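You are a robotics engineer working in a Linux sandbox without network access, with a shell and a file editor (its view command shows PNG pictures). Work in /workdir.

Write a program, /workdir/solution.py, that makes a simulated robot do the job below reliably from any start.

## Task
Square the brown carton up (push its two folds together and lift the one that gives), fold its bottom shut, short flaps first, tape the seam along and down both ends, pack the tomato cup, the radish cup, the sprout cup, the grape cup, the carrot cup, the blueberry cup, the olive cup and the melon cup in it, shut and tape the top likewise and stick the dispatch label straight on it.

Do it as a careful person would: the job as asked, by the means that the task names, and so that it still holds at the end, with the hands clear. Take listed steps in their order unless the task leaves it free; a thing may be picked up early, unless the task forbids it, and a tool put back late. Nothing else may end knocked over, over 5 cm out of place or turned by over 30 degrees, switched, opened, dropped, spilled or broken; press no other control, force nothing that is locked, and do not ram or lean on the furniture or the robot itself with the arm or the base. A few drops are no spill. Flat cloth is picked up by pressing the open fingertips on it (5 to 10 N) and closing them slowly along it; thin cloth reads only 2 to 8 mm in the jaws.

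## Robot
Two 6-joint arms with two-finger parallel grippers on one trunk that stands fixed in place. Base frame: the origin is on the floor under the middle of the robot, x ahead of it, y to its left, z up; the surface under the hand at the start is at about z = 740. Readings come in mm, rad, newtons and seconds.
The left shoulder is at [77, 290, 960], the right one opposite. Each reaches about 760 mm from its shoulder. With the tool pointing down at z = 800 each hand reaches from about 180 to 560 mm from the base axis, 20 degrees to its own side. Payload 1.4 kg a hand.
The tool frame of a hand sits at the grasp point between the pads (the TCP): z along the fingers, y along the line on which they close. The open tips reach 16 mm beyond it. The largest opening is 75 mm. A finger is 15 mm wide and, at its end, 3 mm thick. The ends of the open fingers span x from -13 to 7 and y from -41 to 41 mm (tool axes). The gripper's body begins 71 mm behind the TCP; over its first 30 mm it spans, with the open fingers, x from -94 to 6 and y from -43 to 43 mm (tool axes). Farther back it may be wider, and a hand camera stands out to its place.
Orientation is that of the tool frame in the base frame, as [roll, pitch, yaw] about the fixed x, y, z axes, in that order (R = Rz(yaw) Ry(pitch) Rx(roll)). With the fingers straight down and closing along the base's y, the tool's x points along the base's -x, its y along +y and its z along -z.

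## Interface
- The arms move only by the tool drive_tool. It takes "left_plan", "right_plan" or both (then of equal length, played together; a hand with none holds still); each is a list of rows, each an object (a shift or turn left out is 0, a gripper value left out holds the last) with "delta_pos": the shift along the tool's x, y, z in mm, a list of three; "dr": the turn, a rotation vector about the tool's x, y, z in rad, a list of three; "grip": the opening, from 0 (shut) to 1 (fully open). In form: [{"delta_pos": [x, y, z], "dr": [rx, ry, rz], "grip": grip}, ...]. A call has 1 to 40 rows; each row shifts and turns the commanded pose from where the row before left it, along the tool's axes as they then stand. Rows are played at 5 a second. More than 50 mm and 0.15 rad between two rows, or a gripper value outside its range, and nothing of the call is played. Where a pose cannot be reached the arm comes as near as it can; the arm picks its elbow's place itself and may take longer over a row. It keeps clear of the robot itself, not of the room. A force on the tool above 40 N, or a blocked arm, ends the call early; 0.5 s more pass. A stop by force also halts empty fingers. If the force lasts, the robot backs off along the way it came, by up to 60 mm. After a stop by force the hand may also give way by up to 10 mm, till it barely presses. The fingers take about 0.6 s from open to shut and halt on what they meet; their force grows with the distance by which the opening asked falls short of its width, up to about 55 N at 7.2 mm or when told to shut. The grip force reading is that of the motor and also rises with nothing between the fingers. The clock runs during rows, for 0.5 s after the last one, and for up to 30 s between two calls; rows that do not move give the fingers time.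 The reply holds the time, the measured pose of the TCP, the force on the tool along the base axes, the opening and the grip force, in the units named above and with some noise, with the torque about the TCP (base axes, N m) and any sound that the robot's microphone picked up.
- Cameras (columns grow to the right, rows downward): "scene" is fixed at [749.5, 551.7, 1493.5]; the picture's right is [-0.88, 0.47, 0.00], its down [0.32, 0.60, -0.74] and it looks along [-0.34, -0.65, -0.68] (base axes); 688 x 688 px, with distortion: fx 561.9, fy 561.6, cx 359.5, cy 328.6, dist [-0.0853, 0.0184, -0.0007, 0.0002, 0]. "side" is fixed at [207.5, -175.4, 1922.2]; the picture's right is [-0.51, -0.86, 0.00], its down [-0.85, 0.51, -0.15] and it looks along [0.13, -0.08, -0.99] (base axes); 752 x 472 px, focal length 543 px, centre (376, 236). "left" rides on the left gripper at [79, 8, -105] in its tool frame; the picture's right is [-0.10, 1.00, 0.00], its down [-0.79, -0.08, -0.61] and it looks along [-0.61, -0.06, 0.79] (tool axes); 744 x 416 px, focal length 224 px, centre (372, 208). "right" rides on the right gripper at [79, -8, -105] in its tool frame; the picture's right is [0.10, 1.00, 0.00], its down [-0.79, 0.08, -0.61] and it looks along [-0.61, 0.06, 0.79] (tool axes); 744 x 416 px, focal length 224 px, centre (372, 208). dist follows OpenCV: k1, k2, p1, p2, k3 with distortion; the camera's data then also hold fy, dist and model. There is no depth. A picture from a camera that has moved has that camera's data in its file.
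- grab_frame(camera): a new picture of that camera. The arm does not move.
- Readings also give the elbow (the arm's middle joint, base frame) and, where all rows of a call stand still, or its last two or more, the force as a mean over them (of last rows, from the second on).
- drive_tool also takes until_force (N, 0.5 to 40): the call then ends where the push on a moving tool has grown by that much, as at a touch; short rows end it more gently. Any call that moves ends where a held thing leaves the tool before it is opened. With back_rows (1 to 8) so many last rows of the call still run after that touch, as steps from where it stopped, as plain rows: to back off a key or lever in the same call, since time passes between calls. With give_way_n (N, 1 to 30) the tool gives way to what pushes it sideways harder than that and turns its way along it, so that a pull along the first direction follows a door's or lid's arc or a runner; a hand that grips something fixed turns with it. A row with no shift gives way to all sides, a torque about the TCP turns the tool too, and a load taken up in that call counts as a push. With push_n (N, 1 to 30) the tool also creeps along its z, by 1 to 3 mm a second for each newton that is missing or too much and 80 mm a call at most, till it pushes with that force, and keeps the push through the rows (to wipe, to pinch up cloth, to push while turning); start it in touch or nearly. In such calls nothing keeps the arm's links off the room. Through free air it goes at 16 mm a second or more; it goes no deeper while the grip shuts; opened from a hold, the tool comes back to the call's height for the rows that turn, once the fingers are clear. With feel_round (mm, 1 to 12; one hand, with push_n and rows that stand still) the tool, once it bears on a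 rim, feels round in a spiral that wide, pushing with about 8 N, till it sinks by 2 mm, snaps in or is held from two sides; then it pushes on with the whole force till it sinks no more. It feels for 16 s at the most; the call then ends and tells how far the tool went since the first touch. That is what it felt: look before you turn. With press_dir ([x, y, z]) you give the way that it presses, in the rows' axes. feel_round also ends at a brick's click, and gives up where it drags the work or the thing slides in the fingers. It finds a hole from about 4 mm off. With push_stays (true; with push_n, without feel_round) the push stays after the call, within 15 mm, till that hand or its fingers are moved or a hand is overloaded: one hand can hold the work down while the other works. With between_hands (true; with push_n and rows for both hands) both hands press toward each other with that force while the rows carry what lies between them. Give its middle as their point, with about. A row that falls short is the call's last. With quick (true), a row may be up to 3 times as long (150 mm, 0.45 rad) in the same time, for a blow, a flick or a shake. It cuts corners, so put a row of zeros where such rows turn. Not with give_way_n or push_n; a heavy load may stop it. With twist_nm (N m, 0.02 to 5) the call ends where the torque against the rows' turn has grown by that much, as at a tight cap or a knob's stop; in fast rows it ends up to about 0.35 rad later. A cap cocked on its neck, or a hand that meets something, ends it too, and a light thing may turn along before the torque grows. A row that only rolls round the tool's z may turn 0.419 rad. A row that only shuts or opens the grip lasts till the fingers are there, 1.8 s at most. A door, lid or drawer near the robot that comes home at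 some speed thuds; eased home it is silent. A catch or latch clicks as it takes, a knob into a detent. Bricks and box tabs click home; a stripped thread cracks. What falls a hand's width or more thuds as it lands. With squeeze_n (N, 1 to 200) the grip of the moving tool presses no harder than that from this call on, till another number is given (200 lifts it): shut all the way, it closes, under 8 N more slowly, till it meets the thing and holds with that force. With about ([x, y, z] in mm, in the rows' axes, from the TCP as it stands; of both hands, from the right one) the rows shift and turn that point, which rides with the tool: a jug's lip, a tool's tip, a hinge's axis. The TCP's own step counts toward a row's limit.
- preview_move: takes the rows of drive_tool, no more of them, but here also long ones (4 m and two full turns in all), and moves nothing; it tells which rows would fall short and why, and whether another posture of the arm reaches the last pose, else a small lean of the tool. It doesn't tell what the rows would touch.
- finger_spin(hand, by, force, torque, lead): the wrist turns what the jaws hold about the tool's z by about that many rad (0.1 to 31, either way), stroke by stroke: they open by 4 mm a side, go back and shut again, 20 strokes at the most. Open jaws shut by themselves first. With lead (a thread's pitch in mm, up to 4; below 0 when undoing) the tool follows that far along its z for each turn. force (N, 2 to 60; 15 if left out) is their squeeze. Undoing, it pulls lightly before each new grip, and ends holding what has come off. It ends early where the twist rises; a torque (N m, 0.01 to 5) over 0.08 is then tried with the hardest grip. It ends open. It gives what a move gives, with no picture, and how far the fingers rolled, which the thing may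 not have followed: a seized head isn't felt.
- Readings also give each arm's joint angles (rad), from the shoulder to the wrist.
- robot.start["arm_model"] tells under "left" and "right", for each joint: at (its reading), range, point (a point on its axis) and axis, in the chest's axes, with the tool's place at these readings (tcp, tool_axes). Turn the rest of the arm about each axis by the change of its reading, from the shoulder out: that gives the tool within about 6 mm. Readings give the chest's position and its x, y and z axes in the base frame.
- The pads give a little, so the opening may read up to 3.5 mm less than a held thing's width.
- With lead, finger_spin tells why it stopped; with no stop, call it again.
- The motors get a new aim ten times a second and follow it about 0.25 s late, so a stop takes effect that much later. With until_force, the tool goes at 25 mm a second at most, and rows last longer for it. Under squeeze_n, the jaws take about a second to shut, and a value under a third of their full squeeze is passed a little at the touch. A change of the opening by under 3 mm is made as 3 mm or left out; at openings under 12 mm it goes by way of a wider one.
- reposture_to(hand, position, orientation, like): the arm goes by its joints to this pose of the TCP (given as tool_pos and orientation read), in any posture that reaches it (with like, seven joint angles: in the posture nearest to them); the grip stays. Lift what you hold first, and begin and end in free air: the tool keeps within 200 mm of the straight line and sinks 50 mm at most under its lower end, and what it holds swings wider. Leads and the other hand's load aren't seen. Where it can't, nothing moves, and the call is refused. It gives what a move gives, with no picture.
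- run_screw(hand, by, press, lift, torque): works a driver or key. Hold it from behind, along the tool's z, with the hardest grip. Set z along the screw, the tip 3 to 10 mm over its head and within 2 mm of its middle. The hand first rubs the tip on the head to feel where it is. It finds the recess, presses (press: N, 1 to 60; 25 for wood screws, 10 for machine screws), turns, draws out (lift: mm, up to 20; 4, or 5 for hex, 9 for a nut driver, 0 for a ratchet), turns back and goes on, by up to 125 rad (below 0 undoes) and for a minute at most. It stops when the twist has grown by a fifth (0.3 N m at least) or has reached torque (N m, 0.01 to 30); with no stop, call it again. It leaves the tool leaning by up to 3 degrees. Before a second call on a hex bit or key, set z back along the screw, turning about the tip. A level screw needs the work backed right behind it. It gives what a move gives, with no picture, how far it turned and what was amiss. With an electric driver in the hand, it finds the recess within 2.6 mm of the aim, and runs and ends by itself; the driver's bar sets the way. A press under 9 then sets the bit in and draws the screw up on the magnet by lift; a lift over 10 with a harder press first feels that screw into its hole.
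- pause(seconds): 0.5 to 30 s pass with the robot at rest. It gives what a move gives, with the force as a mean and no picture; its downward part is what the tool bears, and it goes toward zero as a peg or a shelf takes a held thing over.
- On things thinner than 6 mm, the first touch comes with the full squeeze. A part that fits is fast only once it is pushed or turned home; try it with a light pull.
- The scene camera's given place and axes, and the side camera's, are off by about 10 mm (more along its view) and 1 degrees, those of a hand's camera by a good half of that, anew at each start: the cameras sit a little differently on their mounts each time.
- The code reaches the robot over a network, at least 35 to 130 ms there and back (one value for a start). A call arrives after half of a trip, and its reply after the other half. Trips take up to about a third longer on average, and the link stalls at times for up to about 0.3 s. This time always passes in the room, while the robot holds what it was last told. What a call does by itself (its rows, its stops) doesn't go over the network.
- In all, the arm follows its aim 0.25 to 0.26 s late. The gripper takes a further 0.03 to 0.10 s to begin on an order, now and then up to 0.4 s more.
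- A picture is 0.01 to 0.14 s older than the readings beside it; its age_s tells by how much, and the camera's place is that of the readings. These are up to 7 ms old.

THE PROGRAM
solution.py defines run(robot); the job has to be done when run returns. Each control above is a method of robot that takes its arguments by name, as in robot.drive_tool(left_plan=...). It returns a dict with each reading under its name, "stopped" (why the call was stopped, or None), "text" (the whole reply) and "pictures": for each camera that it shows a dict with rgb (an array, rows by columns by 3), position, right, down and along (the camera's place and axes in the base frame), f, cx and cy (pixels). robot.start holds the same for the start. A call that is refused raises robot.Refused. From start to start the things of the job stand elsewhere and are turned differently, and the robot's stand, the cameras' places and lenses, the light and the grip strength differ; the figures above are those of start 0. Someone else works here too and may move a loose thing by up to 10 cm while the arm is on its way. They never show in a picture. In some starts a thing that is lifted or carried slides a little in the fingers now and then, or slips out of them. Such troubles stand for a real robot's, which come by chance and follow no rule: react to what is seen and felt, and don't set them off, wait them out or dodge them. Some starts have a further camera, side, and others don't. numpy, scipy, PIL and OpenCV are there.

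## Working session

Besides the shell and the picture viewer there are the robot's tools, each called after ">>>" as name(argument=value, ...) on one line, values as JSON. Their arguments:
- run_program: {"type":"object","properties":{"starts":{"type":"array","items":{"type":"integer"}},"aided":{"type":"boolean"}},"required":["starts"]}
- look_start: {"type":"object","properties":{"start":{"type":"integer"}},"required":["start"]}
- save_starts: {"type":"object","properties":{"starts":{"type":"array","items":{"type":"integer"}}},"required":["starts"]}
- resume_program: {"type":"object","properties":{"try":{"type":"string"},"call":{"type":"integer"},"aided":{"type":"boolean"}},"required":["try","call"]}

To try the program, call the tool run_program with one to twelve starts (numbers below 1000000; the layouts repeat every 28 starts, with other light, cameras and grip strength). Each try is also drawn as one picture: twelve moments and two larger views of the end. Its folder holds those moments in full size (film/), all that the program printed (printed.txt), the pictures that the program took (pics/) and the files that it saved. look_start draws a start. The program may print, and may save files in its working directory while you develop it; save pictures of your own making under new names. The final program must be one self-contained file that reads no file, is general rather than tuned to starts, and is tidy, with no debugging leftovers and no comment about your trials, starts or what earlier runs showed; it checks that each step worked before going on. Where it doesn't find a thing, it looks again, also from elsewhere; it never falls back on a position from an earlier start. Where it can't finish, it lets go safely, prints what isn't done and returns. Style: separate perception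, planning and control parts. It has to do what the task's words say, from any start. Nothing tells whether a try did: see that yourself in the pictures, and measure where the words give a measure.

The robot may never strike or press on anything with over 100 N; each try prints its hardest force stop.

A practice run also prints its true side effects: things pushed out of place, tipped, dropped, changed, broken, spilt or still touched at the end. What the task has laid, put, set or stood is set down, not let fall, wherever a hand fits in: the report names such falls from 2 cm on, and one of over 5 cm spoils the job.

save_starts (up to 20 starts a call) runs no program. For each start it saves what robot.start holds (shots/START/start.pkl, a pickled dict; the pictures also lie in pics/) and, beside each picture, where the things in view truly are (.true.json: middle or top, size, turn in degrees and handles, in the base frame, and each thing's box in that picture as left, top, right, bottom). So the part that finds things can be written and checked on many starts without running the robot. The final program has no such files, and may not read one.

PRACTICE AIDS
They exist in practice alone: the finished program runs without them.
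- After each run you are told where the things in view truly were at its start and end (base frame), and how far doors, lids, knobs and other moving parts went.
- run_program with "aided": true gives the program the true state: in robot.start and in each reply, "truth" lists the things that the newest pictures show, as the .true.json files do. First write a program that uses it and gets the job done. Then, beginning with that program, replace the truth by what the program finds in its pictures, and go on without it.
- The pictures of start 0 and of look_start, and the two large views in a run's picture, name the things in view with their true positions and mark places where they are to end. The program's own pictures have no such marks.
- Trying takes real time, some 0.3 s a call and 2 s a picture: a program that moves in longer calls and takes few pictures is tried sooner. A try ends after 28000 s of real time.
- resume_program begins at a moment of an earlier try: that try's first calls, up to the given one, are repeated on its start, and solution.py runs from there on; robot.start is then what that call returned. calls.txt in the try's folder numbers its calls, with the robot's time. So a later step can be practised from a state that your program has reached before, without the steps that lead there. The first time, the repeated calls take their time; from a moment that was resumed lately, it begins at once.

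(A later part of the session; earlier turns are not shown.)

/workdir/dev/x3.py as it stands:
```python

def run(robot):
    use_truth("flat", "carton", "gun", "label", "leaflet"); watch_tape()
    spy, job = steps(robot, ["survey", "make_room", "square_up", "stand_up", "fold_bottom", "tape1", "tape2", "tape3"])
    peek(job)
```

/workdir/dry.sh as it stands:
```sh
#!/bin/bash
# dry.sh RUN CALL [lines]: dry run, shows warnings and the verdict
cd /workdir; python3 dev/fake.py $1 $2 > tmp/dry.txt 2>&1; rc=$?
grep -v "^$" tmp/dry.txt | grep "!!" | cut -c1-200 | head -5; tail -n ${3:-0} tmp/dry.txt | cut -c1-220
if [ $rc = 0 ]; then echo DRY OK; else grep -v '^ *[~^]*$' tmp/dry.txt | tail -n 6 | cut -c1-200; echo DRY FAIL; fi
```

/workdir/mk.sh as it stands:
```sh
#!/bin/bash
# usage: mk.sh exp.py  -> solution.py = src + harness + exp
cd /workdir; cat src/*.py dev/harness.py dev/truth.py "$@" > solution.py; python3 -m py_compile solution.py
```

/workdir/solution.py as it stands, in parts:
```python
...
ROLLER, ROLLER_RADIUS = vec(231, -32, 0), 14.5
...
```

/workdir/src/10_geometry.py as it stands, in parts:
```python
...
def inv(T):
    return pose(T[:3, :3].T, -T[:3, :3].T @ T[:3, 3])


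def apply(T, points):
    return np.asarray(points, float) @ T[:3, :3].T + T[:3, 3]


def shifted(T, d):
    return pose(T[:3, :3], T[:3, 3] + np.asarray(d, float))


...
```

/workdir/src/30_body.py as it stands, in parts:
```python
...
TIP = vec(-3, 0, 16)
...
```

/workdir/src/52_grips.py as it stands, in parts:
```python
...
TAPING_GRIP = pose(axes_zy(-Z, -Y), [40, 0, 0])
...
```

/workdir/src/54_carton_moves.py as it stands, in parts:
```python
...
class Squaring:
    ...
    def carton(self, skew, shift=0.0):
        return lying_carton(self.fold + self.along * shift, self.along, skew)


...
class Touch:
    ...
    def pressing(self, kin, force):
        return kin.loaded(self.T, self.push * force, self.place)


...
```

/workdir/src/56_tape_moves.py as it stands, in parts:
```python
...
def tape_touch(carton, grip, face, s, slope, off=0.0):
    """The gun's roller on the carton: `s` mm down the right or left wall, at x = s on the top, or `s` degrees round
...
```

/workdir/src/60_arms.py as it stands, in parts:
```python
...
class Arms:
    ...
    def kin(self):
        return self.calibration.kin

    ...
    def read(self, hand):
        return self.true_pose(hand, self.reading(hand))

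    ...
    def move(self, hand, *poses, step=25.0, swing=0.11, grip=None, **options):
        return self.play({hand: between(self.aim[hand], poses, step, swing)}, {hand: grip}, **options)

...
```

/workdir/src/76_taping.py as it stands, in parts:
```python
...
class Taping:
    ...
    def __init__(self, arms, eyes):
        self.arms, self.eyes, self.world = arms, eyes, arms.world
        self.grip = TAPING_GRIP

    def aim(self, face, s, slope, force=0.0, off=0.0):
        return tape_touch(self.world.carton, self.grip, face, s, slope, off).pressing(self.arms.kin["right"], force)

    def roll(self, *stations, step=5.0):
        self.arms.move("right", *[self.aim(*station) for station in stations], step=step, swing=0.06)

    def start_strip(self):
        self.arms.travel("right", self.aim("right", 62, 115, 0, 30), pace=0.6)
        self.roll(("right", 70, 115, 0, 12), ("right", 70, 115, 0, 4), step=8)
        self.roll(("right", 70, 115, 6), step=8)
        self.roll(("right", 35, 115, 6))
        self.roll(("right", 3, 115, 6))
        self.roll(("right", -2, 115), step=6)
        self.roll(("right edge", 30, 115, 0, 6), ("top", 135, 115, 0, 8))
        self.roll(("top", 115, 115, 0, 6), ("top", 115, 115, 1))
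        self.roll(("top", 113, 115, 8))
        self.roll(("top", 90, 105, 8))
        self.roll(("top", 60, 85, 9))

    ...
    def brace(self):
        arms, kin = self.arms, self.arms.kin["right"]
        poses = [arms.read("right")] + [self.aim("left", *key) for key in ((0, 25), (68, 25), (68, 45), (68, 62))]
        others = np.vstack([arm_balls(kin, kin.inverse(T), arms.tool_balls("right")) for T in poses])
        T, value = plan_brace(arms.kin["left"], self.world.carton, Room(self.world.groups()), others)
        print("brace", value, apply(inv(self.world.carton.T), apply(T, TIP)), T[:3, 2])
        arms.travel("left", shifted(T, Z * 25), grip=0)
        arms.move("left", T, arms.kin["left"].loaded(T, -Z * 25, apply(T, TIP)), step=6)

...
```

```bash
cd /workdir && cat src/54_carton_moves.py; cat dev/truth.py; sed -n 1,100p dev/harness.py
```

```text
# ========================================== planning: squaring and turning the carton

class Squaring:
    """The hands' poses, and their pushes, that open the flat carton into a tube and bend it past square."""

    def __init__(self, carton, site):
        self.along, self.toward = unit(flat(carton.T[:3, 0])), unit(flat(carton.T[:3, 2]))
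        self.fold = flat(carton.T[:3, 3]) + Z * TABLE - self.along * (HALF_LENGTH + HALF_WIDTH * cosd(carton.skew))
        self.slide = float(np.clip((site[:3, 3] - self.fold) @ self.along - HALF_LENGTH, 0, 170))

    def tip(self, distance, height, tilt):
        """Shut fingers with their end at a distance from the left fold; they tilt to point toward the right."""
        R = axes_zx(self.along * sind(tilt) - Z * cosd(tilt), self.toward)
        return tool_at(self.fold + self.along * distance + Z * height, R, TIP)

    def beside_folds(self, height):
        return self.tip(-13, height, 5), self.tip(435, height, -5)

    def pop(self):
        """Both tips and the force between them, while the right fold is pushed in and lifted."""
        return [(self.tip(-3 + inward, 3, 8), self.tip(423 - 1.3 * inward, height, -8), force)
                for inward, height, force in ((0, 3, 5), (6, 10, 15), (6, 15, 28), (6, 45, 28))]

    def rise(self, skew, force):
        """Both tips and their force with the right wall pushed up to this angle."""
        shift = self.slide * np.interp(skew, [30, 45, 90], [0, 0.12, 1]) if force else self.slide
        radius, pressing = 170 if skew < 35 and force else 158, skew < 50 and force
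        tilt = np.interp(skew, [30, 45, 60, 75, 90, 105], [8, 10, 20, 25, 35, 40]) if force else 40
        return (self.tip(shift, 3 if pressing else 12, tilt),
                self.tip(shift + 250 + radius * cosd(skew), radius * sind(skew), -15 if force else -12 - skew / 4), force)

    def finger_on_wall(self, skew, radius, tilt):
        """The open right hand with its lower finger's end on the right wall, and that point."""
        place = self.fold + self.along * (250 + radius * cosd(skew)) + Z * radius * sind(skew)
        R = axes_zx(-self.along * sind(tilt) - Z * cosd(tilt), self.toward) @ turn(Y, -20)
        return tool_at(place, R, TIP - Y * FULL_OPENING / 2 * np.sign(R[2, 1])), place

    def cradle(self, skew):
        """The open right hand astride the upper right edge."""
        tilt = min(45.0, (180 - skew) * 0.45)
        return self.finger_on_wall(skew, 170 - FULL_OPENING * sind(tilt) / sind(skew), tilt)

    def carton(self, skew, shift=0.0):
        return lying_carton(self.fold + self.along * shift, self.along, skew)


def carry_path(carton, goal, count, lift):
    """The carton's poses from where it stands to the goal, clear of the table."""
    path = [carton.but(blend(carton.T, goal, k / count)).set_down().T for k in range(count + 1)]
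    return [path[0]] + [shifted(T, Z * lift) for T in path] + [path[-1]]


def flap_grip(carton, along, slant, bend, flip, depth=26.0):
    """In the carton's frame: the pads on both faces of the far flap, the fingers coming over its edge."""
    R = axes_zy(-Z * cosd(slant) + X * sind(slant), Y * flip)
    return carton.but(np.eye(4)).flap("far", bend) @ pose(R, [along, 0, FLAP - depth])


def plan_stand_up(kin, hand, carton, room, goal):
    """The tool poses by which one hand, holding the lying carton's uppermost flap, stands it up at the goal."""
    body, balls = Room(carton.but(np.eye(4)).groups()), hand_balls(hand, 30)

    def grips(p, flip, path):
        bends = np.interp(np.linspace(0, 1, len(path)), [0.35, 0.85], p[2:]) + carton.upper["far"]
        return [flap_grip(carton, p[0], p[1], bend, flip) for bend in bends]

    def trouble(p, flip, path=carry_path(carton, goal, 4, 10)):
        local = grips(p, flip, path)
        values = [strain(kin, T @ grip, room, balls)[0] for T, grip in zip(path, local)]
        for T, grip in ((path[0], local[0]), (path[-1], local[-1])):
            gaps = body.gaps(placed(grip, balls))
            gaps[body.names.index("far flap"), FINGERS] = 99
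            values += [1 - gaps.min() / 16, strain(kin, backed(T @ grip, 50), room, balls)[0]]
        strained = max(0, abs(p[0]) - 75) / 10 + max(0, abs(p[1]) - 50) / 10 + max(0, np.abs(p[2:]).max() - 15) / 5
        return max(values) + 0.2 * np.mean(values) + abs(p[0]) / 300 + np.abs(p[2:]).sum() / 150 + strained

    seeds = [(along, slant, -10, 10) for along in (-60, 0, 60) for slant in (-45, -25, 0, 25, 45)]
    value, flip, p = min((value, flip, tuple(p)) for flip in (1, -1)
                         for p, value in [minimise(lambda p: trouble(p, flip), seeds, (15, 10, 8, 8), rounds=12)])
    path = carry_path(carton, goal, 6, 10)
    return value, [T @ grip for T, grip in zip(path, grips(np.array(p), flip, path))]


# ==================================================== planning: folding the flaps

class Touch:
    """A hand's pose on the work: the place where it touches, the way in which it pushes, and its opening."""

    def __init__(self, T, place, push, opening):
        self.T, self.place, self.push, self.opening = T, place, push, opening

    def pressing(self, kin, force):
        return kin.loaded(self.T, self.push * force, self.place)


HOOK_KEYS = np.array([[0, 35, 11, 0, 56, 20], [45, 35, 11, 0, 56, 20], [60, 36, 8, 25, 44, 16], [90, 36, 0, 80, 14, 4],
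                      [120, 28, 0, 90, 14, 0], [155, 16, 0, 90, 14, 0]], float)


def hook(carton, hand, angle, off=0.0, radius=63.0):
    """The pad of the outer finger on the short flap at the hand's own end."""
    lean, tilt, roll, opening, aside = (np.interp(angle, HOOK_KEYS[:, 0], column) for column in HOOK_KEYS.T[1:])
    inward, away = -carton.wall(hand)[0][:3, 1], carton.T[:3, 1]
    fingers = (inward * sind(lean) - Z * cosd(lean)) * cosd(tilt) + away * sind(tilt)
    R = axes_zx(fingers, -away * cosd(roll) - inward * sind(roll))
    F = carton.flap(hand, angle)
    place = apply(F, [-aside, BOARD / 2 + off, radius])
    return Touch(tool_at(place, R, vec(0, SIDE[hand] * opening / 2, 15)), place, -F[:3, 1], opening)


LONG_FLAP_KEYS = {"near": [(0, 16, 3), (8, 16, 8), (20, 15, 10), (35, 12, 9), (50, 8, 8), (65, 2, 8), (78, -4, 8), (90, -6, 10)],
                  "far": [(0, 18, 3), (8, 18, 8), (20, 17, 10), (35, 15, 9), (50, 12, 8), (65, 7, 11), (78, 3, 15), (90, 0, 18)]}


def flat_press(carton, side, angle, slope, up=0.0, along=-65.0, opening=34.0):
    """The back of the left hand's lower finger on a long flap's edge, sloping toward the way of folding."""
    push = -Z * cosd(slope) - carton.wall(side)[0][:3, 1] * sind(slope)
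    way = heading(bearing(carton.T[:3, 0]) + 52)
    R = axes_zy(unit(way - push * (way @ push)) * cosd(18) + push * sind(18), -push)
    place = apply(carton.flap(side, angle), [0, BOARD / 2, FLAP]) + carton.T[:3, 0] * along + Z * up
    return Touch(tool_at(place, R, vec(-13.5, -opening / 2 - 17, -26)), place, push, opening)


def plan_site(world):
    """Where the carton stands to be folded and taped: on the table, as near as may be to where the arms work best."""
    def site(p):
        return pose(turn(Z, p[2]), [p[0], p[1], TABLE + HALF_HEIGHT + FLAP])

    def cost(p):
        feet = apply(site(p), [[x * HALF_LENGTH, y * HALF_WIDTH, 0] for x in (-1, 1) for y in (-1, 1)])
        return norm((p - best) * [1, 0.6, 3]) + 10 * max(0, world.overhang(feet) - 10)

    best = vec(400, -80, -90)
    own = vec(*world.carton.T[:2, 3], bearing(world.carton.T[:3, 0]))
    return site(minimise(cost, [best, own], (25, 25, 6), rounds=30)[0])


# ------------------------------------------------------------- dev: perception by truth
DEV = {}
_look = Arms.look
def look_with_truth(self, camera):
    v = _look(self, camera)
    if v: v.truth = dict(self.robot.fresh)
    return v
Arms.look = look_with_truth


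def seen(views):
    out = {}
    for v in views: out.update(getattr(v, "truth", {}))
    return out


def record(kind, views, belief, truth):
    spy = DEV["spy"]
    if spy.dry: return
    keep = []
    for v in views:
        w = copy.copy(v); w.rgb = np.clip(v.rgb, 0, 255).round().astype(np.uint8); keep.append(w)
    pickle.dump(pickle_free(dict(views=keep, belief=belief, truth=truth)), open("rec_%s_%03d.pkl" % (kind, spy.calls), "wb"))


def true_carton(t, belief):
    """The carton that fits the truth best; `belief` tells which way up it is."""
    best = None
    for over in (0, 1):
        sides = dict(left="left", right="right", near="back" if over else "front", far="front" if over else "back")
        ends = ("top", "bottom") if over else ("bottom", "top")
        c0 = belief.but()
        for s, n in sides.items():
            for d, e in zip((c0.upper, c0.lower), ends):
                k = t.get("brown carton %s %s flap" % (n, e))
                if k: d[s] = k["now"]
        def model(x): return c0.but(pose(rot(np.radians(x[3:6])) @ c0.T[:3, :3], c0.T[:3, 3] + x[:3]), c0.skew + x[6])
        def res(x):
            c = model(x); out = [x * 0.02]
            for s, n in sides.items():
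                k = t.get("brown carton" if n == "front" else "brown carton %s wall" % n)
                if k:
                    out.append(c.wall(s)[0][:3, 3] - k["centre"])
                    if n == "front": out.append([wrap(bearing(c.T[:3, 0]) - k["yaw"]) * 2])
                    else:
                        a = 180 - k["now"] if n == "back" else k["now"]; out.append([((180 - a if over else a) - c.skew) * 2])
                for up, e in zip((True, False), ends):
                    k = t.get("brown carton %s %s flap" % (n, e))
                    if k: out.append(apply(c.flap(s, upper=up), Z * FLAP / 2) - k["centre"])
            return np.concatenate(out)
        r = least_squares(res, np.zeros(7), loss="soft_l1", f_scale=3)
        value = r.cost + norm(r.x[3:6]) / 2
        if best is None or value < best[0]: best = value, model(r.x)
    return best[1]


def show(c):
    R = c.T[:3, :3]
    return "at %s yaw %.0f pitch %.0f roll %.0f skew %.0f up %s low %s" % (c.T[:3, 3].round(), bearing(R[:, 0]), math.degrees(math.atan2(R[2, 1], R[2, 2])), math.degrees(math.asin(R[2, 0])), c.skew, [round(c.upper[s]) for s in SIDES], [round(c.lower[s]) for s in SIDES])


def peek(job, tag="", cams=("scene", "side")):
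    """Prints the true carton."""
    if DEV["spy"].dry: return job.world.carton
    c = true_carton(seen([v for v in map(job.arms.look, cams) if v]), DEV.get("peeked") or job.world.carton); print("  ", tag, show(c)); DEV["peeked"] = c
    return c


def truth_flat_carton(views):
    t = {**DEV["spy"].truth, **seen(views)}; k = t.get("brown carton")
    if k is None:
        i = t["brown carton inside"]; k = dict(yaw=i["yaw"], centre=vec(*i["top"]) + heading(i["yaw"] + 90) * 42)
    ex = heading(k["yaw"])
    return lying_carton(vec(*k["centre"][:2], TABLE) - ex * 125, ex, 2)


def truth_fit_carton(views, belief):
    if DEV["spy"].dry: return belief
    c = true_carton(seen(views), belief); record("carton", views, belief, c); print("   carton", show(c)); DEV["peeked"] = None
    return c


def truth_gun(views, guess=None):
    if DEV["spy"].dry and guess is not None: return guess
    t = {**DEV["spy"].truth, **seen(views)}
    if "red tape gun" not in t:
        print("   NO GUN IN TRUTH")
        if guess is not None: return guess
        c = truth_flat_carton(views); a = 45 if c.T[1, 3] > 250 else 0
        return pose(turn(Z, 10 + a), flat(c.T[:3, 3]) + turn(Z, a) @ vec(-70, -350, 769))
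    k = t["red tape gun"]; G = pose(turn(Z, k["yaw"]), k["handles"][0])
    if guess is not None: record("gun", views, guess, G)
    return G


def truth_label(views, guess=None):
    k = {**DEV["spy"].truth, **seen(views)}["dispatch label"]
    return pose(turn(Z, k["yaw"]), k["centre"])


def truth_leaflet(views, world):
    c = world.carton.T[:3, 3]; way = heading(bearing(world.gun[:3, 0]) - 10)
    return [box(pose(turn(Z, bearing(way)) @ turn(Y, 30), flat(c) + way * 365 + Z * 870), [5, 230, 150])]


def use_truth(*kinds):
    for kind in kinds: globals()[{"flat": "find_flat_carton", "carton": "fit_carton", "gun": "find_gun", "label": "find_label", "leaflet": "find_leaflet"}[kind]] = globals()[{"flat": "truth_flat_carton", "carton": "truth_fit_carton"}.get(kind, "truth_" + kind)]


def steps(robot, names):
    spy, job, last = begin(robot); DEV["spy"] = spy
    for name in names[names.index(last) + 1 if last in names else 0:]:
        getattr(job, name)(); checkpoint(job, name)
    return spy, job


def why(kin, T, room, tool_balls, skip=None):
    q = kin.inverse(T)
    if q is None: return "unreachable"
    b = arm_balls(kin, q, tool_balls); g = room.gaps(b)
    if skip is not None: g[:, skip] = 999
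    s, k = np.unravel_index(g.argmin(), g.shape); m = np.minimum(q - kin.low, kin.high - q)
    other = "" if room.balls is None else " arm %.0f" % ball_gap(b, room.balls)
    return "j%d %.2f %s/b%d %.0f%s" % (m.argmin(), m.min(), room.names[s], k, g.min(), other)


def gun_true(t, guess):
    def G(p): return pose(rot(p[3:]) @ guess[:3, :3], guess[:3, 3] + p[:3])
    def res(p):
        g = G(p); u = g[:3, 0]
        return np.r_[g[:3, 3] - t['handles'][0], apply(g, [93.2, 17.5, 0]) - t['centre'], wrap(bearing(u) - t['yaw']) * min(1, norm(u[:2]) * 3 + 0.2),
                     math.degrees(math.acos(g[2, 2])) - t['tilt'], p[3:] * 3]
    return G(least_squares(res, np.zeros(6), x_scale=[1, 1, 1, .01, .01, .01]).x)


def watch_tape(cams=("scene",)):
    _roll = Taping.roll
    def roll(self, *st, **k):
        _roll(self, *st, **k); heard = self.arms.heard
        if DEV["spy"].dry: return
        t = seen([v for v in map(self.arms.look, cams) if v]); G0 = self.arms.read("right") @ inv(self.grip); c = self.world.carton
        s = "   %-28s read %s" % (st[-1], apply(inv(c.T), apply(G0, ROLLER)).round())
        if "red tape gun" in t:
            G = gun_true(t["red tape gun"], G0); s += " true %s b%.0f" % (apply(inv(c.T), apply(G, ROLLER)).round(), math.degrees(math.atan2(-G[2, 0], G[2, 1])))
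        k = true_carton(t, c); print(s, "c", (inv(c.T) @ k.T)[:2, 3].round(), round(bearing(k.T[:3, 0])), round(k.upper["near"]), round(k.upper["far"]), heard[7:12])
    Taping.roll = roll


# ------------------------------------------------------------- dev harness
import sys, pickle, os, glob, time, traceback
np.set_printoptions(precision=1, suppress=True, linewidth=220)


class Spy:
    """Dev wrapper round the robot: logs calls, keeps the newest truth."""
    def __init__(self, robot):
        self.r = robot; self.Refused = robot.Refused; self.calls = 0; self.start = dict(robot.start); self.t = robot.start["t"]
        self.truth = {}; self.note(robot.start); self.dry = type(robot).__name__ == 'Fake'; self.arms = None; self.log = open("trace.txt", "w")
    def note(self, r):
        self.fresh = {t["name"]: t for t in r.get("truth", []) or []}
        self.truth.update(self.fresh); self.t = r.get("t", self.t)
    def grab_frame(self, camera):
        r = self.r.grab_frame(camera=camera); self.calls += 1; self.note(r)
        c = self.fresh.get("brown carton")
        print("%3d %5.1f look %s" % (self.calls, self.t, camera), " ".join("%s=%d" % ("".join(w[0] for w in n.split()[2:]), t["now"]) for n, t in self.fresh.items() if "now" in t), (c["centre"], c["yaw"], c["tilt"]) if c else "", file=self.log, flush=True)
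        return r
    def pause(self, **k):
        self.calls += 1; r = self.r.pause(**k); self.note(r); return r
    def drive_tool(self, **k):
        r = self.r.drive_tool(**k); self.calls += 1; self.t = r["t"]
        f = sys._getframe(1)
        while f.f_code.co_name in ("play", "move", "both", "grip", "settle", "travel") and f.f_back: f = f.f_back
        s = "%3d %5.1f %-16s" % (self.calls, r["t"], "%s:%d" % (f.f_code.co_name[:14], f.f_lineno))
        keep = self.arms.state; self.arms.state = r
        for h in HANDS:
            if h + "_plan" in k:
                T = self.arms.read(h); A = self.arms.aim[h]
                s += " %s%s e%s a%.0f F%s o%.1f" % (h[0].upper(), np.round(T[:3, 3]).astype(int), np.round(T[:3, 3] - A[:3, 3]).astype(int), math.degrees(gap(T, A)[1]), np.round(r[h + "_ft_force"]).astype(int), r[h + "_opening"])
        self.arms.state = keep
        extra = [l for l in r["text"].split("\n") if l.strip() and not l.startswith(("t:", "left_", "right_", "stops so", "stopped in", "chest", "left joints", "right joints", "truth", "hardest"))]
        s += " " + (r["stopped"] or "")[:80] + " | ".join(extra)[:130]
        print(s, file=self.log, flush=True)
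        if r["stopped"] or [l for l in extra if not l.startswith("heard: rip")]: print(s)
        return r


def signature(state):
    return tuple(np.round(list(state["left_tool_pos"]) + list(state["right_tool_pos"]), 0)), state["t"]


def checkpoint(job, name):
    """Saves all that is needed to go on from the newest call."""
    arms = job.arms; spy = arms.robot; cal = arms.calibration
    keep = cal.views, cal.sightings; cal.views, cal.sightings = [], []
    state = arms.state; arms.robot = None; arms.state = {k: v for k, v in state.items() if k != "pictures"}
    pickle.dump(dict(job=pickle_free({k: v for k, v in job.__dict__.items() if k in ("world", "arms") or type(v).__name__ not in globals() or type(v).__name__ in ("Carton", "Touch")}), calls=spy.calls, t=spy.t, sig=signature(state), name=name, cams=list(spy.start["pictures"]), truth=spy.truth), open("ck_%d_%s.pkl" % (spy.calls, name), "wb"))
    arms.robot, arms.state = spy, state; cal.views, cal.sightings = keep
    print("== %s done: call %d, t %.0f" % (name, spy.calls, spy.t))


def pickle_free(o):
    """Objects of this file's classes as plain data."""
    if type(o).__name__ in globals() and hasattr(o, "__dict__") and not isinstance(o, type):
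        return {"__cls": type(o).__name__, "d": pickle_free(o.__dict__)}
    if isinstance(o, dict): return {k: pickle_free(v) for k, v in o.items()}
    if isinstance(o, (list, tuple)): return type(o)(pickle_free(v) for v in o)
    return o


def thaw(o):
    if isinstance(o, dict) and "__cls" in o:
        x = object.__new__(globals()[o["__cls"]]); x.__dict__.update(thaw(o["d"])); return x
    if isinstance(o, dict): return {k: thaw(v) for k, v in o.items()}
    if isinstance(o, (list, tuple)): return type(o)(thaw(v) for v in o)
    return o


def ck_robot():
    class R: start = pickle.load(open("/workdir/shots/0/start.pkl", "rb"))
    return R


def revive(ck, spy):
    saved = thaw(ck["job"]); job = Job(ck_robot()); arms = job.arms
    job.world.__dict__.update(saved.pop("world").__dict__); arms.__dict__.update({k: v for k, v in saved.pop("arms").__dict__.items() if k != "world"}); job.__dict__.update(saved)
    arms.load = {h: l if isinstance(l, Load) else NO_LOAD for h, l in arms.load.items()}
    arms.nominal = arms.calibration.nominal; arms.robot = spy; spy.calls = ck["calls"]; spy.truth = {**ck["truth"], **spy.truth}
    spy.start["pictures"] = dict.fromkeys(ck["cams"])
    return job


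def begin(robot):
    """A new job, or the one saved at the moment that is resumed. Also gives the name of the last step done."""
    spy = Spy(robot); last = None
    if spy.dry and robot.ck: job, last = revive(robot.ck, spy), robot.ck["name"]
    elif robot.start["t"] < 0.01: job = Job(spy)
    else:
        cks = [pickle.load(open(f, "rb")) for f in sorted(glob.glob("/workdir/runs/*/ck_*.pkl"))[::-1]]
        ck = min(cks, key=lambda c: abs(c["t"] - robot.start["t"]) + norm(np.subtract(c["sig"][0], signature(robot.start)[0])))
        job, last = revive(ck, spy), ck["name"]
    spy.arms = job.arms
    return spy, job, last


def true_cups(spy):
    return {n[:-4]: vec(*t["centre"]) - Z * 30 for n, t in spy.truth.items() if n.endswith(" cup")}
```

```bash
cd /workdir; ./mk.sh dev/x3.py && ./dry.sh 75 189 6
```

```text
== tape1 done: call 217, t 452
brace 0.7339324697747637 [-78.6 -63.3  52. ] [ 0.4 -0.1 -0.9]
== tape2 done: call 225, t 470
== tape3 done: call 232, t 483
DRY OK
```

```bash
cd /workdir && cat src/20_kinematics.py src/30_body.py
```

```text
# ============================================================== kinematics

class Kinematics:
    """Forward and closed-form inverse kinematics of one arm: as the robot reads it, or, once corrected, as it
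    truly stands. Joint angles are always those of the readings."""

    USED = [0, 1, 3, 4, 5, 6]
    STIFFNESS = np.array([250.0, 320.0, 280.0, 13.5, 13.5, 12.0])

    def __init__(self, start, hand):
        model = start["arm_model"][hand]
        chest = pose(np.array(start["chest axes"], float).T, start["chest position"])
        self.q0 = np.array(model["at"], float)[self.USED]
        self.low, self.high = np.array(model["range"], float)[self.USED].T
        self.points = apply(chest, np.array(model["point"], float)[self.USED])
        self.axes = np.array([unit(chest[:3, :3] @ a) for a in np.array(model["axis"], float)[self.USED]])
        tool = np.array(model["tool_axes"], float)
        self.tool0 = chest @ pose(axes_zx(tool[2], tool[0]), model["tcp"])
        pts, ax = self.points, self.axes
        self.wrist0 = pts[5] + ax[5] * np.dot(pts[4] - pts[5], ax[5])
        self.wrist_in_tool = apply(inv(self.tool0), self.wrist0)
        self.base = pts[0]
        self.side0 = ax[1]
        self.out0 = cross(self.side0, Z)
        in_plane = np.array([[np.dot(p - self.base, self.out0), p[2]] for p in (*pts[1:4], self.wrist0)])
        self.shoulder2, links = in_plane[0], np.diff(in_plane, axis=0)
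        self.length = [norm(v) for v in links]
        self.pitch0 = [-math.atan2(v[1], v[0]) for v in links]
        self.low[2] = self.q0[2] - (self.pitch0[1] - self.pitch0[0]) + 0.15
        self.offsets, self.stand, self.unstand = np.zeros(6), np.eye(4), np.eye(4)
        self.flex = np.radians([0.03, 0.04, 0.03, 0.38, 0.55, 0.6])
        self.ahead = self.inverse(down(vec(self.base[0] + 320, self.base[1], 800)))

    def corrected(self, errors):
        """The true arm, given its joints' zero errors, its stand's tilt, the tool's error straight ahead and the
        extra flex of its wrist."""
        arm = copy.copy(self)
        arm.flex = self.flex + np.radians([0, 0, 0, errors[11], errors[12], 0])
        R = rot(np.radians([errors[6], errors[7], 0]))
        arm.offsets, arm.stand = np.radians(errors[:6]), pose(R, self.base - R @ self.base)
        miss = arm.forward(self.ahead + arm.flex * self.weight_on(self.ahead))[:3, 3] - self.forward(self.ahead)[:3, 3]
        arm.stand = shifted(arm.stand, errors[8:11] - miss)
        arm.unstand = inv(arm.stand)
        return arm

    def chain(self, q):
        """The motion of each link from the model's posture."""
        T, out = self.stand, []
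        for k, angle in enumerate(q + self.offsets - self.q0):
            R = rot(self.axes[k] * angle)
            T = T @ pose(R, self.points[k] - R @ self.points[k])
            out.append(T)
        return out

    def forward(self, q):
        return self.chain(q)[-1] @ self.tool0

    def weight_on(self, q):
        """The torque (N m) of the arm's weight on each joint. It bends the joint, unseen by the motor."""
        links = self.chain(q)
        axes = np.array([T[:3, :3] @ axis for T, axis in zip(links, self.axes)])
        joints = np.array([apply(T, point) for T, point in zip(links, self.points)])
        wrist, palm = apply(links[3], self.wrist0), apply(links[5] @ self.tool0, [-38, 0, -95])
        centres = np.array([joints[0], (joints[1] + joints[2]) / 2, (joints[2] + joints[3]) / 2,
                            (joints[3] + wrist) / 2, wrist, palm])
        weights = vec(0, 13.7, 9.8, 4.4, 3.9, 7.8)
        return np.array([cross(weights[k:] @ (centres[k:] - joints[k]), -Z) @ axes[k] / 1000 for k in range(6)])

    def inverse(self, T):
        """Joint angles for a tool pose (limits unchecked), or None where the arm is too short."""
        T = self.unstand @ T
        w = apply(T, self.wrist_in_tool) - self.base
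        azimuth = math.atan2(w[1], w[0])
        out = vec(math.cos(azimuth), math.sin(azimuth), 0)
        side = cross(Z, out)
        q = self.q0.copy()
        swing = math.radians(wrap(math.degrees(azimuth) - bearing(self.out0)))
        q[0] += swing * np.sign(self.axes[0][2])
        q[0] = (q[0] + math.pi - 0.2) % (2 * math.pi) - math.pi + 0.2
        z = T[:3, 2]
        pitch = -math.atan2(z[2], np.dot(z, out))
        if pitch < -1.9:
            pitch += 2 * math.pi
        r = math.hypot(w[0], w[1]) - self.length[2] * math.cos(pitch) - self.shoulder2[0]
        h = w[2] + self.base[2] + self.length[2] * math.sin(pitch) - self.shoulder2[1]
        a, b, d = self.length[0], self.length[1], math.hypot(r, h)
        if d >= a + b or d <= abs(a - b):
            return None
        line = -math.atan2(h, r)
        upper = line - math.acos((a * a + d * d - b * b) / (2 * a * d))
        fore = line + math.acos((b * b + d * d - a * a) / (2 * b * d))
        q[1] += upper - self.pitch0[0]
        q[2] += fore - self.pitch0[1] - (upper - self.pitch0[0])
        q[3] += pitch - self.pitch0[2] - (fore - self.pitch0[1])
        rest = (rot(Z * swing) @ rot(self.side0 * (pitch - self.pitch0[2]))).T @ T[:3, :3]
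        yaw_axis, z0 = self.axes[4], self.tool0[:3, 2]
        yaw = math.atan2(np.dot(cross(z0, rest[:, 2]), yaw_axis), np.dot(z0, rest[:, 2]))
        q[4] += yaw
        x0, x = self.tool0[:3, 0], rot(-yaw_axis * yaw) @ rest[:, 0]
        q[5] += math.atan2(np.dot(cross(x0, x), self.axes[5]), np.dot(x0, x))
        q[5] = (q[5] + math.pi) % (2 * math.pi) - math.pi
        return q - self.offsets

    def margin(self, q):
        """How far (rad) the posture is from its nearest joint limit; below 0 beyond one."""
        if q is None:
            return -9.0
        return float(min((q - self.low).min(), (self.high - q).min()))

    def slack(self, T):
        return self.margin(self.inverse(T))

    def jacobian(self, q, point):
        """Rows: the motion (mm) of a point of the hand and its turn, for a turn of each joint."""
        J = np.zeros((6, 6))
        for k, T in enumerate(self.chain(q)):
            axis = T[:3, :3] @ self.axes[k]
            J[:3, k], J[3:, k] = cross(axis, point - apply(T, self.points[k])), axis
        return J

    def torques(self, q, force, point):
        """The joint torques (N m) that make a force (N) at a point of the hand."""
        return self.jacobian(q, point)[:3].T @ np.asarray(force, float) / 1000

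    def loaded(self, T, force, point):
        """The pose to command so that the soft arm, standing at T, exerts this force (N) at the point."""
        q = self.inverse(T)
        if q is None:
            return T
        return self.forward(q + self.torques(q, force, point) / self.STIFFNESS) @ inv(self.forward(q)) @ T


# ======================================================= models: the robot

TABLE = 740.0
TIP = vec(-3, 0, 16)
FULL_OPENING = 75.0
CAMERA_IN_TOOL = {"left": vec(79, 8, -105), "right": vec(79, -8, -105)}
FINGER_BALLS = np.array([[-3, 1, 12, 4.5], [-5, 2, 3, 9], [-5, 4, -12, 11], [-24, 3, -14, 9], [-6, 8, -32, 13],
                         [-27, 7, -34, 12], [-48, 5, -36, 10], [-6, 15, -58, 16], [-34, 15, -58, 16],
                         [-60, 14, -58, 16], [-83, 14, -62, 16]], float)
FINGERTIPS = [0, 1, len(FINGER_BALLS), len(FINGER_BALLS) + 1]
FINGER_ENDS = [k + n for n in (0, len(FINGER_BALLS)) for k in range(4)]
FINGERS = list(range(2 * len(FINGER_BALLS)))
PALM_BALLS = np.array([[-12, 26, -84, 20], [-12, -26, -84, 20], [-76, 26, -84, 20], [-76, -26, -84, 20],
                       [-44, 18, -92, 28], [-44, -18, -92, 28], [-44, 0, -128, 35], [-44, 0, -166, 36],
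                       [12, 0, -98, 14], [38, 0, -101, 9], [57, 0, -103, 9]], float)


def box(T, half):
    return T, np.asarray(half, float), False


def drum(T, radius, half_height):
    return T, vec(radius, radius, half_height), True


def hand_balls(hand, opening):
    """Balls (x, y, z, radius) that cover a hand, in its tool frame; the fingers' balls come first."""
    one = FINGER_BALLS + vec(0, opening / 2, 0, 0)
    return np.vstack([one, one * vec(1, -1, 1, 1), PALM_BALLS, np.append(CAMERA_IN_TOOL[hand], 20)])


def placed(T, balls):
    return np.column_stack([apply(T, balls[:, :3]), balls[:, 3]])


def arm_balls(kin, q, tool_balls):
    """Balls that cover the hand (first) and the moving links of an arm."""
    links = kin.chain(q)
    shoulder, elbow, pitch = (apply(links[k], kin.points[k + 1]) for k in range(3))
    wrist = apply(links[3], kin.wrist0)
    motor = wrist + 1.4 * (apply(links[3], kin.points[4]) - wrist)
    along = unit(pitch - elbow)
    knee = elbow + 14 * along + 56 * cross(along, links[0][:3, :3] @ kin.side0)
    centres = [motor, (motor + pitch) / 2] + [pitch + (knee - pitch) * s for s in (0, 0.2, 0.4, 0.6, 0.8, 1)] \
        + [elbow + (shoulder - elbow) * s for s in (0, 0.15, 0.3)]
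    radii = [36, 36, 42, 38, 38, 42, 48, 48, 48, 42, 42]
    return np.vstack([placed(links[-1] @ kin.tool0, tool_balls), np.column_stack([centres, radii])])


class Room:
    """What an arm has to keep clear of: named groups of boxes and drums, and balls."""

    def __init__(self, groups, balls=None):
        self.groups = groups
        shapes = [s for group in groups.values() for s in group]
        self.names = [name for name, group in groups.items() for _ in group]
        self.axes = np.array([s[0][:3, :3] for s in shapes])
        self.offsets = np.einsum("sj,sjk->sk", np.array([s[0][:3, 3] for s in shapes]), self.axes)[:, None]
        self.halves = np.array([s[1] for s in shapes])[:, None]
        self.round = np.array([s[2] for s in shapes])
        self.balls = balls

    def without(self, *names):
        return Room({k: v for k, v in self.groups.items() if k not in names}, self.balls)

    def plus(self, **groups):
        return Room({**self.groups, **groups}, self.balls)

    def gaps(self, balls):
        """The free distance from each shape (rows) to each ball (columns)."""
        local = np.abs(balls[:, :3] @ self.axes - self.offsets)
        local[self.round, :, 0] = np.hypot(local[self.round, :, 0], local[self.round, :, 1])
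        local[self.round, :, 1] = 0
        out = local - self.halves
        return np.sqrt((np.maximum(out, 0) ** 2).sum(2)) + np.minimum(out.max(2), 0) - balls[:, 3]

    def clearance(self, balls):
        least = self.gaps(balls).min()
        return float(least if self.balls is None else min(least, ball_gap(balls, self.balls)))


def ball_gap(a, b):
    d = np.sqrt(((a[:, None, :3] - b[None, :, :3]) ** 2).sum(2))
    return float((d - a[:, None, 3] - b[None, :, 3]).min())


def screened(eye, points, balls):
    """Which points the balls hide from an eye."""
    rays, centres = np.asarray(points, float).reshape(-1, 3) - eye, balls[:, :3] - eye
    lengths = np.linalg.norm(rays, axis=1)[:, None]
    along = rays @ centres.T / lengths
    aside = (centres ** 2).sum(1) - along ** 2
    return ((along > 0) & (along < lengths) & (aside < balls[:, 3] ** 2)).any(1).reshape(np.shape(points)[:-1])


FIXED_SHAPES = {
    "table": [box(pose(None, [0, 0, TABLE - 100]), [3000, 3000, 100])],
    "robot": [box(pose(None, [0, 0, 830]), [125, 420, 70]), drum(pose(None, [-60, 0, 1200]), 70, 400),
              box(pose(None, [0, 0, 1450]), [170, 120, 110])]
    + [drum(pose(None, [65, 300 * side, 950]), 62, 55) for side in (1, -1)],
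}
```

```bash
cd /workdir && python - <<'E'
import re
p='src/76_taping.py'; s=open(p).read()
s=s.replace('''        self.grip = TAPING_GRIP

    def aim(self, face, s, slope, force=0.0, off=0.0):
        return tape_touch(self.world.carton, self.grip, face, s, slope, off).pressing(self.arms.kin["right"], force)

    def roll(self, *stations, step=5.0):
        self.arms.move("right", *[self.aim(*station) for station in stations], step=step, swing=0.06)
''','''        self.grip, self.bias = TAPING_GRIP, np.zeros(3)

    def aim(self, face, s, slope, force=0.0, off=0.0):
        touch = tape_touch(self.world.carton, self.grip, face, s, slope, off)
        return shifted(touch.pressing(self.arms.kin["right"], force), self.bias)

    def miss(self, face, s, slope, force=0.0, off=0.0):
        """What the roller lacks of a station."""
        roller = apply(self.arms.read("right") @ inv(self.grip), ROLLER)
        return tape_touch(self.world.carton, self.grip, face, s, slope, off).place - roller

    def roll(self, *stations, step=5.0):
        """Takes the roller through the stations, and steers it back to the seam."""
        self.arms.move("right", *[self.aim(*station) for station in stations], step=step, swing=0.06)
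        across = self.world.carton.T[:3, 1]
        self.bias += across * np.clip(0.6 * self.miss(*stations[-1]) @ across, -6, 6)
''')
s=s.replace('''        print("brace", value, apply(inv(self.world.carton.T), apply(T, TIP)), T[:3, 2])\n''','')
s=s.replace('''    def start_strip(self):\n''','''    def start_strip(self):\n        self.bias = np.zeros(3)\n''')
open(p,'w').write(s)
E
./mk.sh dev/x3.py && ./dry.sh 75 189 6
```

```text
== tape1 done: call 217, t 452
== tape2 done: call 225, t 471
== tape3 done: call 232, t 484
DRY OK
```

>>> resume_program(try="075_start11", call=189, aided=true)

```text
start 11: the program ran to its end; ended at 491 s after 72 calls; force stops 0; side effects: cup carton front bottom is still touched; cup gun is still touched; picture: runs/077_start11/film.png
truly, at the start (base frame, mm): brown carton middle [435.0, 65.0, 742.0], turned -90.0 degrees; tomato cup middle [408.0, 251.0, 770.0], turned 72.0 degrees; brown carton inside top [393.0, 65.0, 828.0], turned -90.0 degrees; radish cup middle [323.0, -532.0, 770.0], turned 174.0 degrees; sprout cup middle [404.0, 373.0, 770.0], turned 97.0 degrees; grape cup middle [504.0, 273.0, 770.0], turned 157.0 degrees; carrot cup middle [660.0, 352.0, 770.0], turned 110.0 degrees; blueberry cup middle [569.0, 384.0, 770.0], turned 164.0 degrees; olive cup middle [620.0, 210.0, 770.0], turned -94.0 degrees; melon cup middle [778.0, 278.0, 770.0], turned -145.0 degrees; dispatch label middle [510.0, -475.0, 815.0], turned -90.0 degrees; brown carton back bottom flap middle [344.0, -105.0, 752.0], turned to 0.0 degrees (shut 90.0, open 0.0); brown carton front bottom flap middle [344.0, 65.0, 742.0], turned to 0.0 degrees (shut 90.0, open 0.0); brown carton left bottom flap middle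 [348.0, 105.0, 749.0], turned to 0.0 degrees (shut 90.0, open 0.0); brown carton back wall middle [435.0, -105.0, 752.0], turned to 178.0 degrees (shut 90.0, open 0.0); brown carton left wall middle [435.0, 105.0, 749.0], turned to 2.0 degrees (shut 90.0, open 0.0)
truly, at the end (base frame, mm): brown carton middle [310.0, -87.0, 874.0], turned -85.0 degrees; tomato cup middle [399.0, 275.0, 770.0], turned 77.0 degrees; brown carton inside top [397.0, -80.0, 916.0], turned -85.0 degrees; radish cup middle [323.0, -532.0, 770.0], turned 174.0 degrees; sprout cup middle [404.0, 373.0, 770.0], turned 97.0 degrees; grape cup middle [497.0, 301.0, 770.0], turned 159.0 degrees; carrot cup middle [660.0, 352.0, 770.0], turned 110.0 degrees; blueberry cup middle [569.0, 384.0, 770.0], turned 164.0 degrees; olive cup middle [620.0, 210.0, 770.0], turned -94.0 degrees; melon cup middle [778.0, 278.0, 770.0], turned -145.0 degrees; dispatch label middle [510.0, -475.0, 815.0], turned -90.0 degrees; brown carton front bottom flap middle [354.0, -83.0, 922.0], turned to 90.3 degrees (shut 90.0, open 0.0); red tape gun middle [388.0, 112.0, 1000.0], turned -83.0 degrees; brown carton left bottom flap middle [392.0, 7.0, 913.0], turned to 97.2 degrees (shut 90.0, open 0.0); brown carton left wall middle [387.0, 50.0, 874.0], turned to 92.1 degrees (shut 90.0, open 0.0); brown carton back bottom flap middle [440.0, -70.0, 922.0], turned to 90.3 degrees (shut 90.0, open 0.0)
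truly, parts that move: brown carton back bottom flap turns from 90 (shut) to 0 (open) degrees: 0 at the start, 0 to 90.4 on the way, 90.3 at the end; brown carton front bottom flap turns from 90 (shut) to 0 (open) degrees: 0 at the start, 0 to 90.4 on the way, 90.3 at the end; brown carton left bottom flap turns from 90 (shut) to 0 (open) degrees: 0 at the start, 0 to 97.3 on the way, 97.2 at the end; brown carton back wall turns from 90 (shut) to 0 (open) degrees: 178 at the start, 87.9 to 178 on the way, 87.9 at the end; brown carton left wall turns from 90 (shut) to 0 (open) degrees: 2 at the start, 2 to 92.1 on the way, 92.1 at the end; brown carton right bottom flap turns from 90 (shut) to 0 (open) degrees: 93 at the start, 93 to 93 on the way, 93 at the end; brown carton left top flap turns from 90 (shut) to 0 (open) degrees: 1.1 at the start, 1 to 1.1 on the way, 1 at the end; brown carton right wall turns from 90 (shut) to 0 (open) degrees: 92.1 at the start, 92.1 to 92.1 on the way, 92.1 at the end
e [-115.    6.   64.] b27 c [ 0. -4.] -85 90 90 rip
== tape1 done: call 231, t 459
   ('top', -118, 25, 9)         read [-121.    2.   60.] true [-118.    4.   63.] b27 c [ 0. -4.] -85 90 90 
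   ('top', -122, 25, 0, 2)      read [-124.   -1.   66.] true [-124.    2.   65.] b27 c [ 0. -4.] -85 90 90 
   ('left', 5, 25, 0, 5)        read [-149.   -0.   45.] true [-149.    3.   45.] b27 c [ 0. -4.] -85 90 90 
   ('left', 10, 25, 6)          read [-140.   -2.   39.] true [-144.    0.   38.] b26 c [ 0. -4.] -85 90 90 rip
   ('left', 40, 25, 6)          read [-140.   -1.   11.] true [-144.    0.   10.] b26 c [ 1. -4.] -85 90 90 rip
   ('left', 68, 25, 6)          read [-140.   -1.  -17.] true [-144.    0.  -16.] b26 c [ 1. -4.] -85 90 90 
== tape2 done: call 245, t 480
   ('left', 68, 35, 3)          read [-140.   -0.  -19.] true [-144.    2.  -21.] b36 c [ 1. -4.] -85 90 90 
   ('left', 68, 45, 3)          read [-139.   -1.  -19.] true [-142.   -1.  -19.] b44 c [ 1. -4.] -85 90 90 
   ('left', 68, 52, 3)          read [-142.    3.  -16.] true [-147.    3.  -16.] b52 c [ 1. -4.] -85 90 90 
252 487.9 roll:1680        R[ 383  153 1033] e[-3 23  3] a4 F[ 0 11 -3] o21.8 right hand out of reach, approached as far as the arm can: row 4 (row 4: the arm would meet the other arm; short by 4.0 mm and 0.0
   ('left', 68, 58, 3)          read [-145.    3.  -15.] true [-152.    4.  -15.] b55 c [ 1. -4.] -85 90 90 
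254 489.0 roll:1680        R[ 383  153 1033] e[-3 43 -3] a5 F[ 0 11 -4] o21.8 right hand out of reach, approached as far as the arm can: row 1 (row 1: the arm would meet the other arm; short by 10.0 mm and 0.
   ('left', 68, 64, 3)          read [-145.    3.  -15.] true [-150.    4.  -15.] b55 c [ 1. -4.] -85 90 90 
256 490.0 roll:1680        R[ 383  153 1033] e[-3 63 -7] a10 F[ 0 10 -4] o21.8 right hand out of reach, approached as far as the arm can: row 1 (row 1: the arm would meet the other arm; short by 10.0 mm and 0.
   ('left', 68, 70, 3)          read [-145.    3.  -15.] true [-150.    4.  -15.] b55 c [ 1. -4.] -85 90 90 
258 491.0 roll:1680        R[ 383  153 1033] e[  7 -42 -11] a1 F[ 0  8 -3] o21.8 right hand out of reach, approached as far as the arm can: row 1 (row 1: the arm would meet the other arm; short by 13.0 mm and 0.
   ('left', 55, 55, 0, 45)      read [-145.    3.  -15.] true [-150.    4.  -15.] b55 c [ 1. -4.] -85 90 90 
== tape3 done: call 259, t 491
    at [397. -77. 874.] yaw -85 pitch 0 roll 0 skew 92 up [97, 93, 90, 90] low [1, 0, 0, 0]
```

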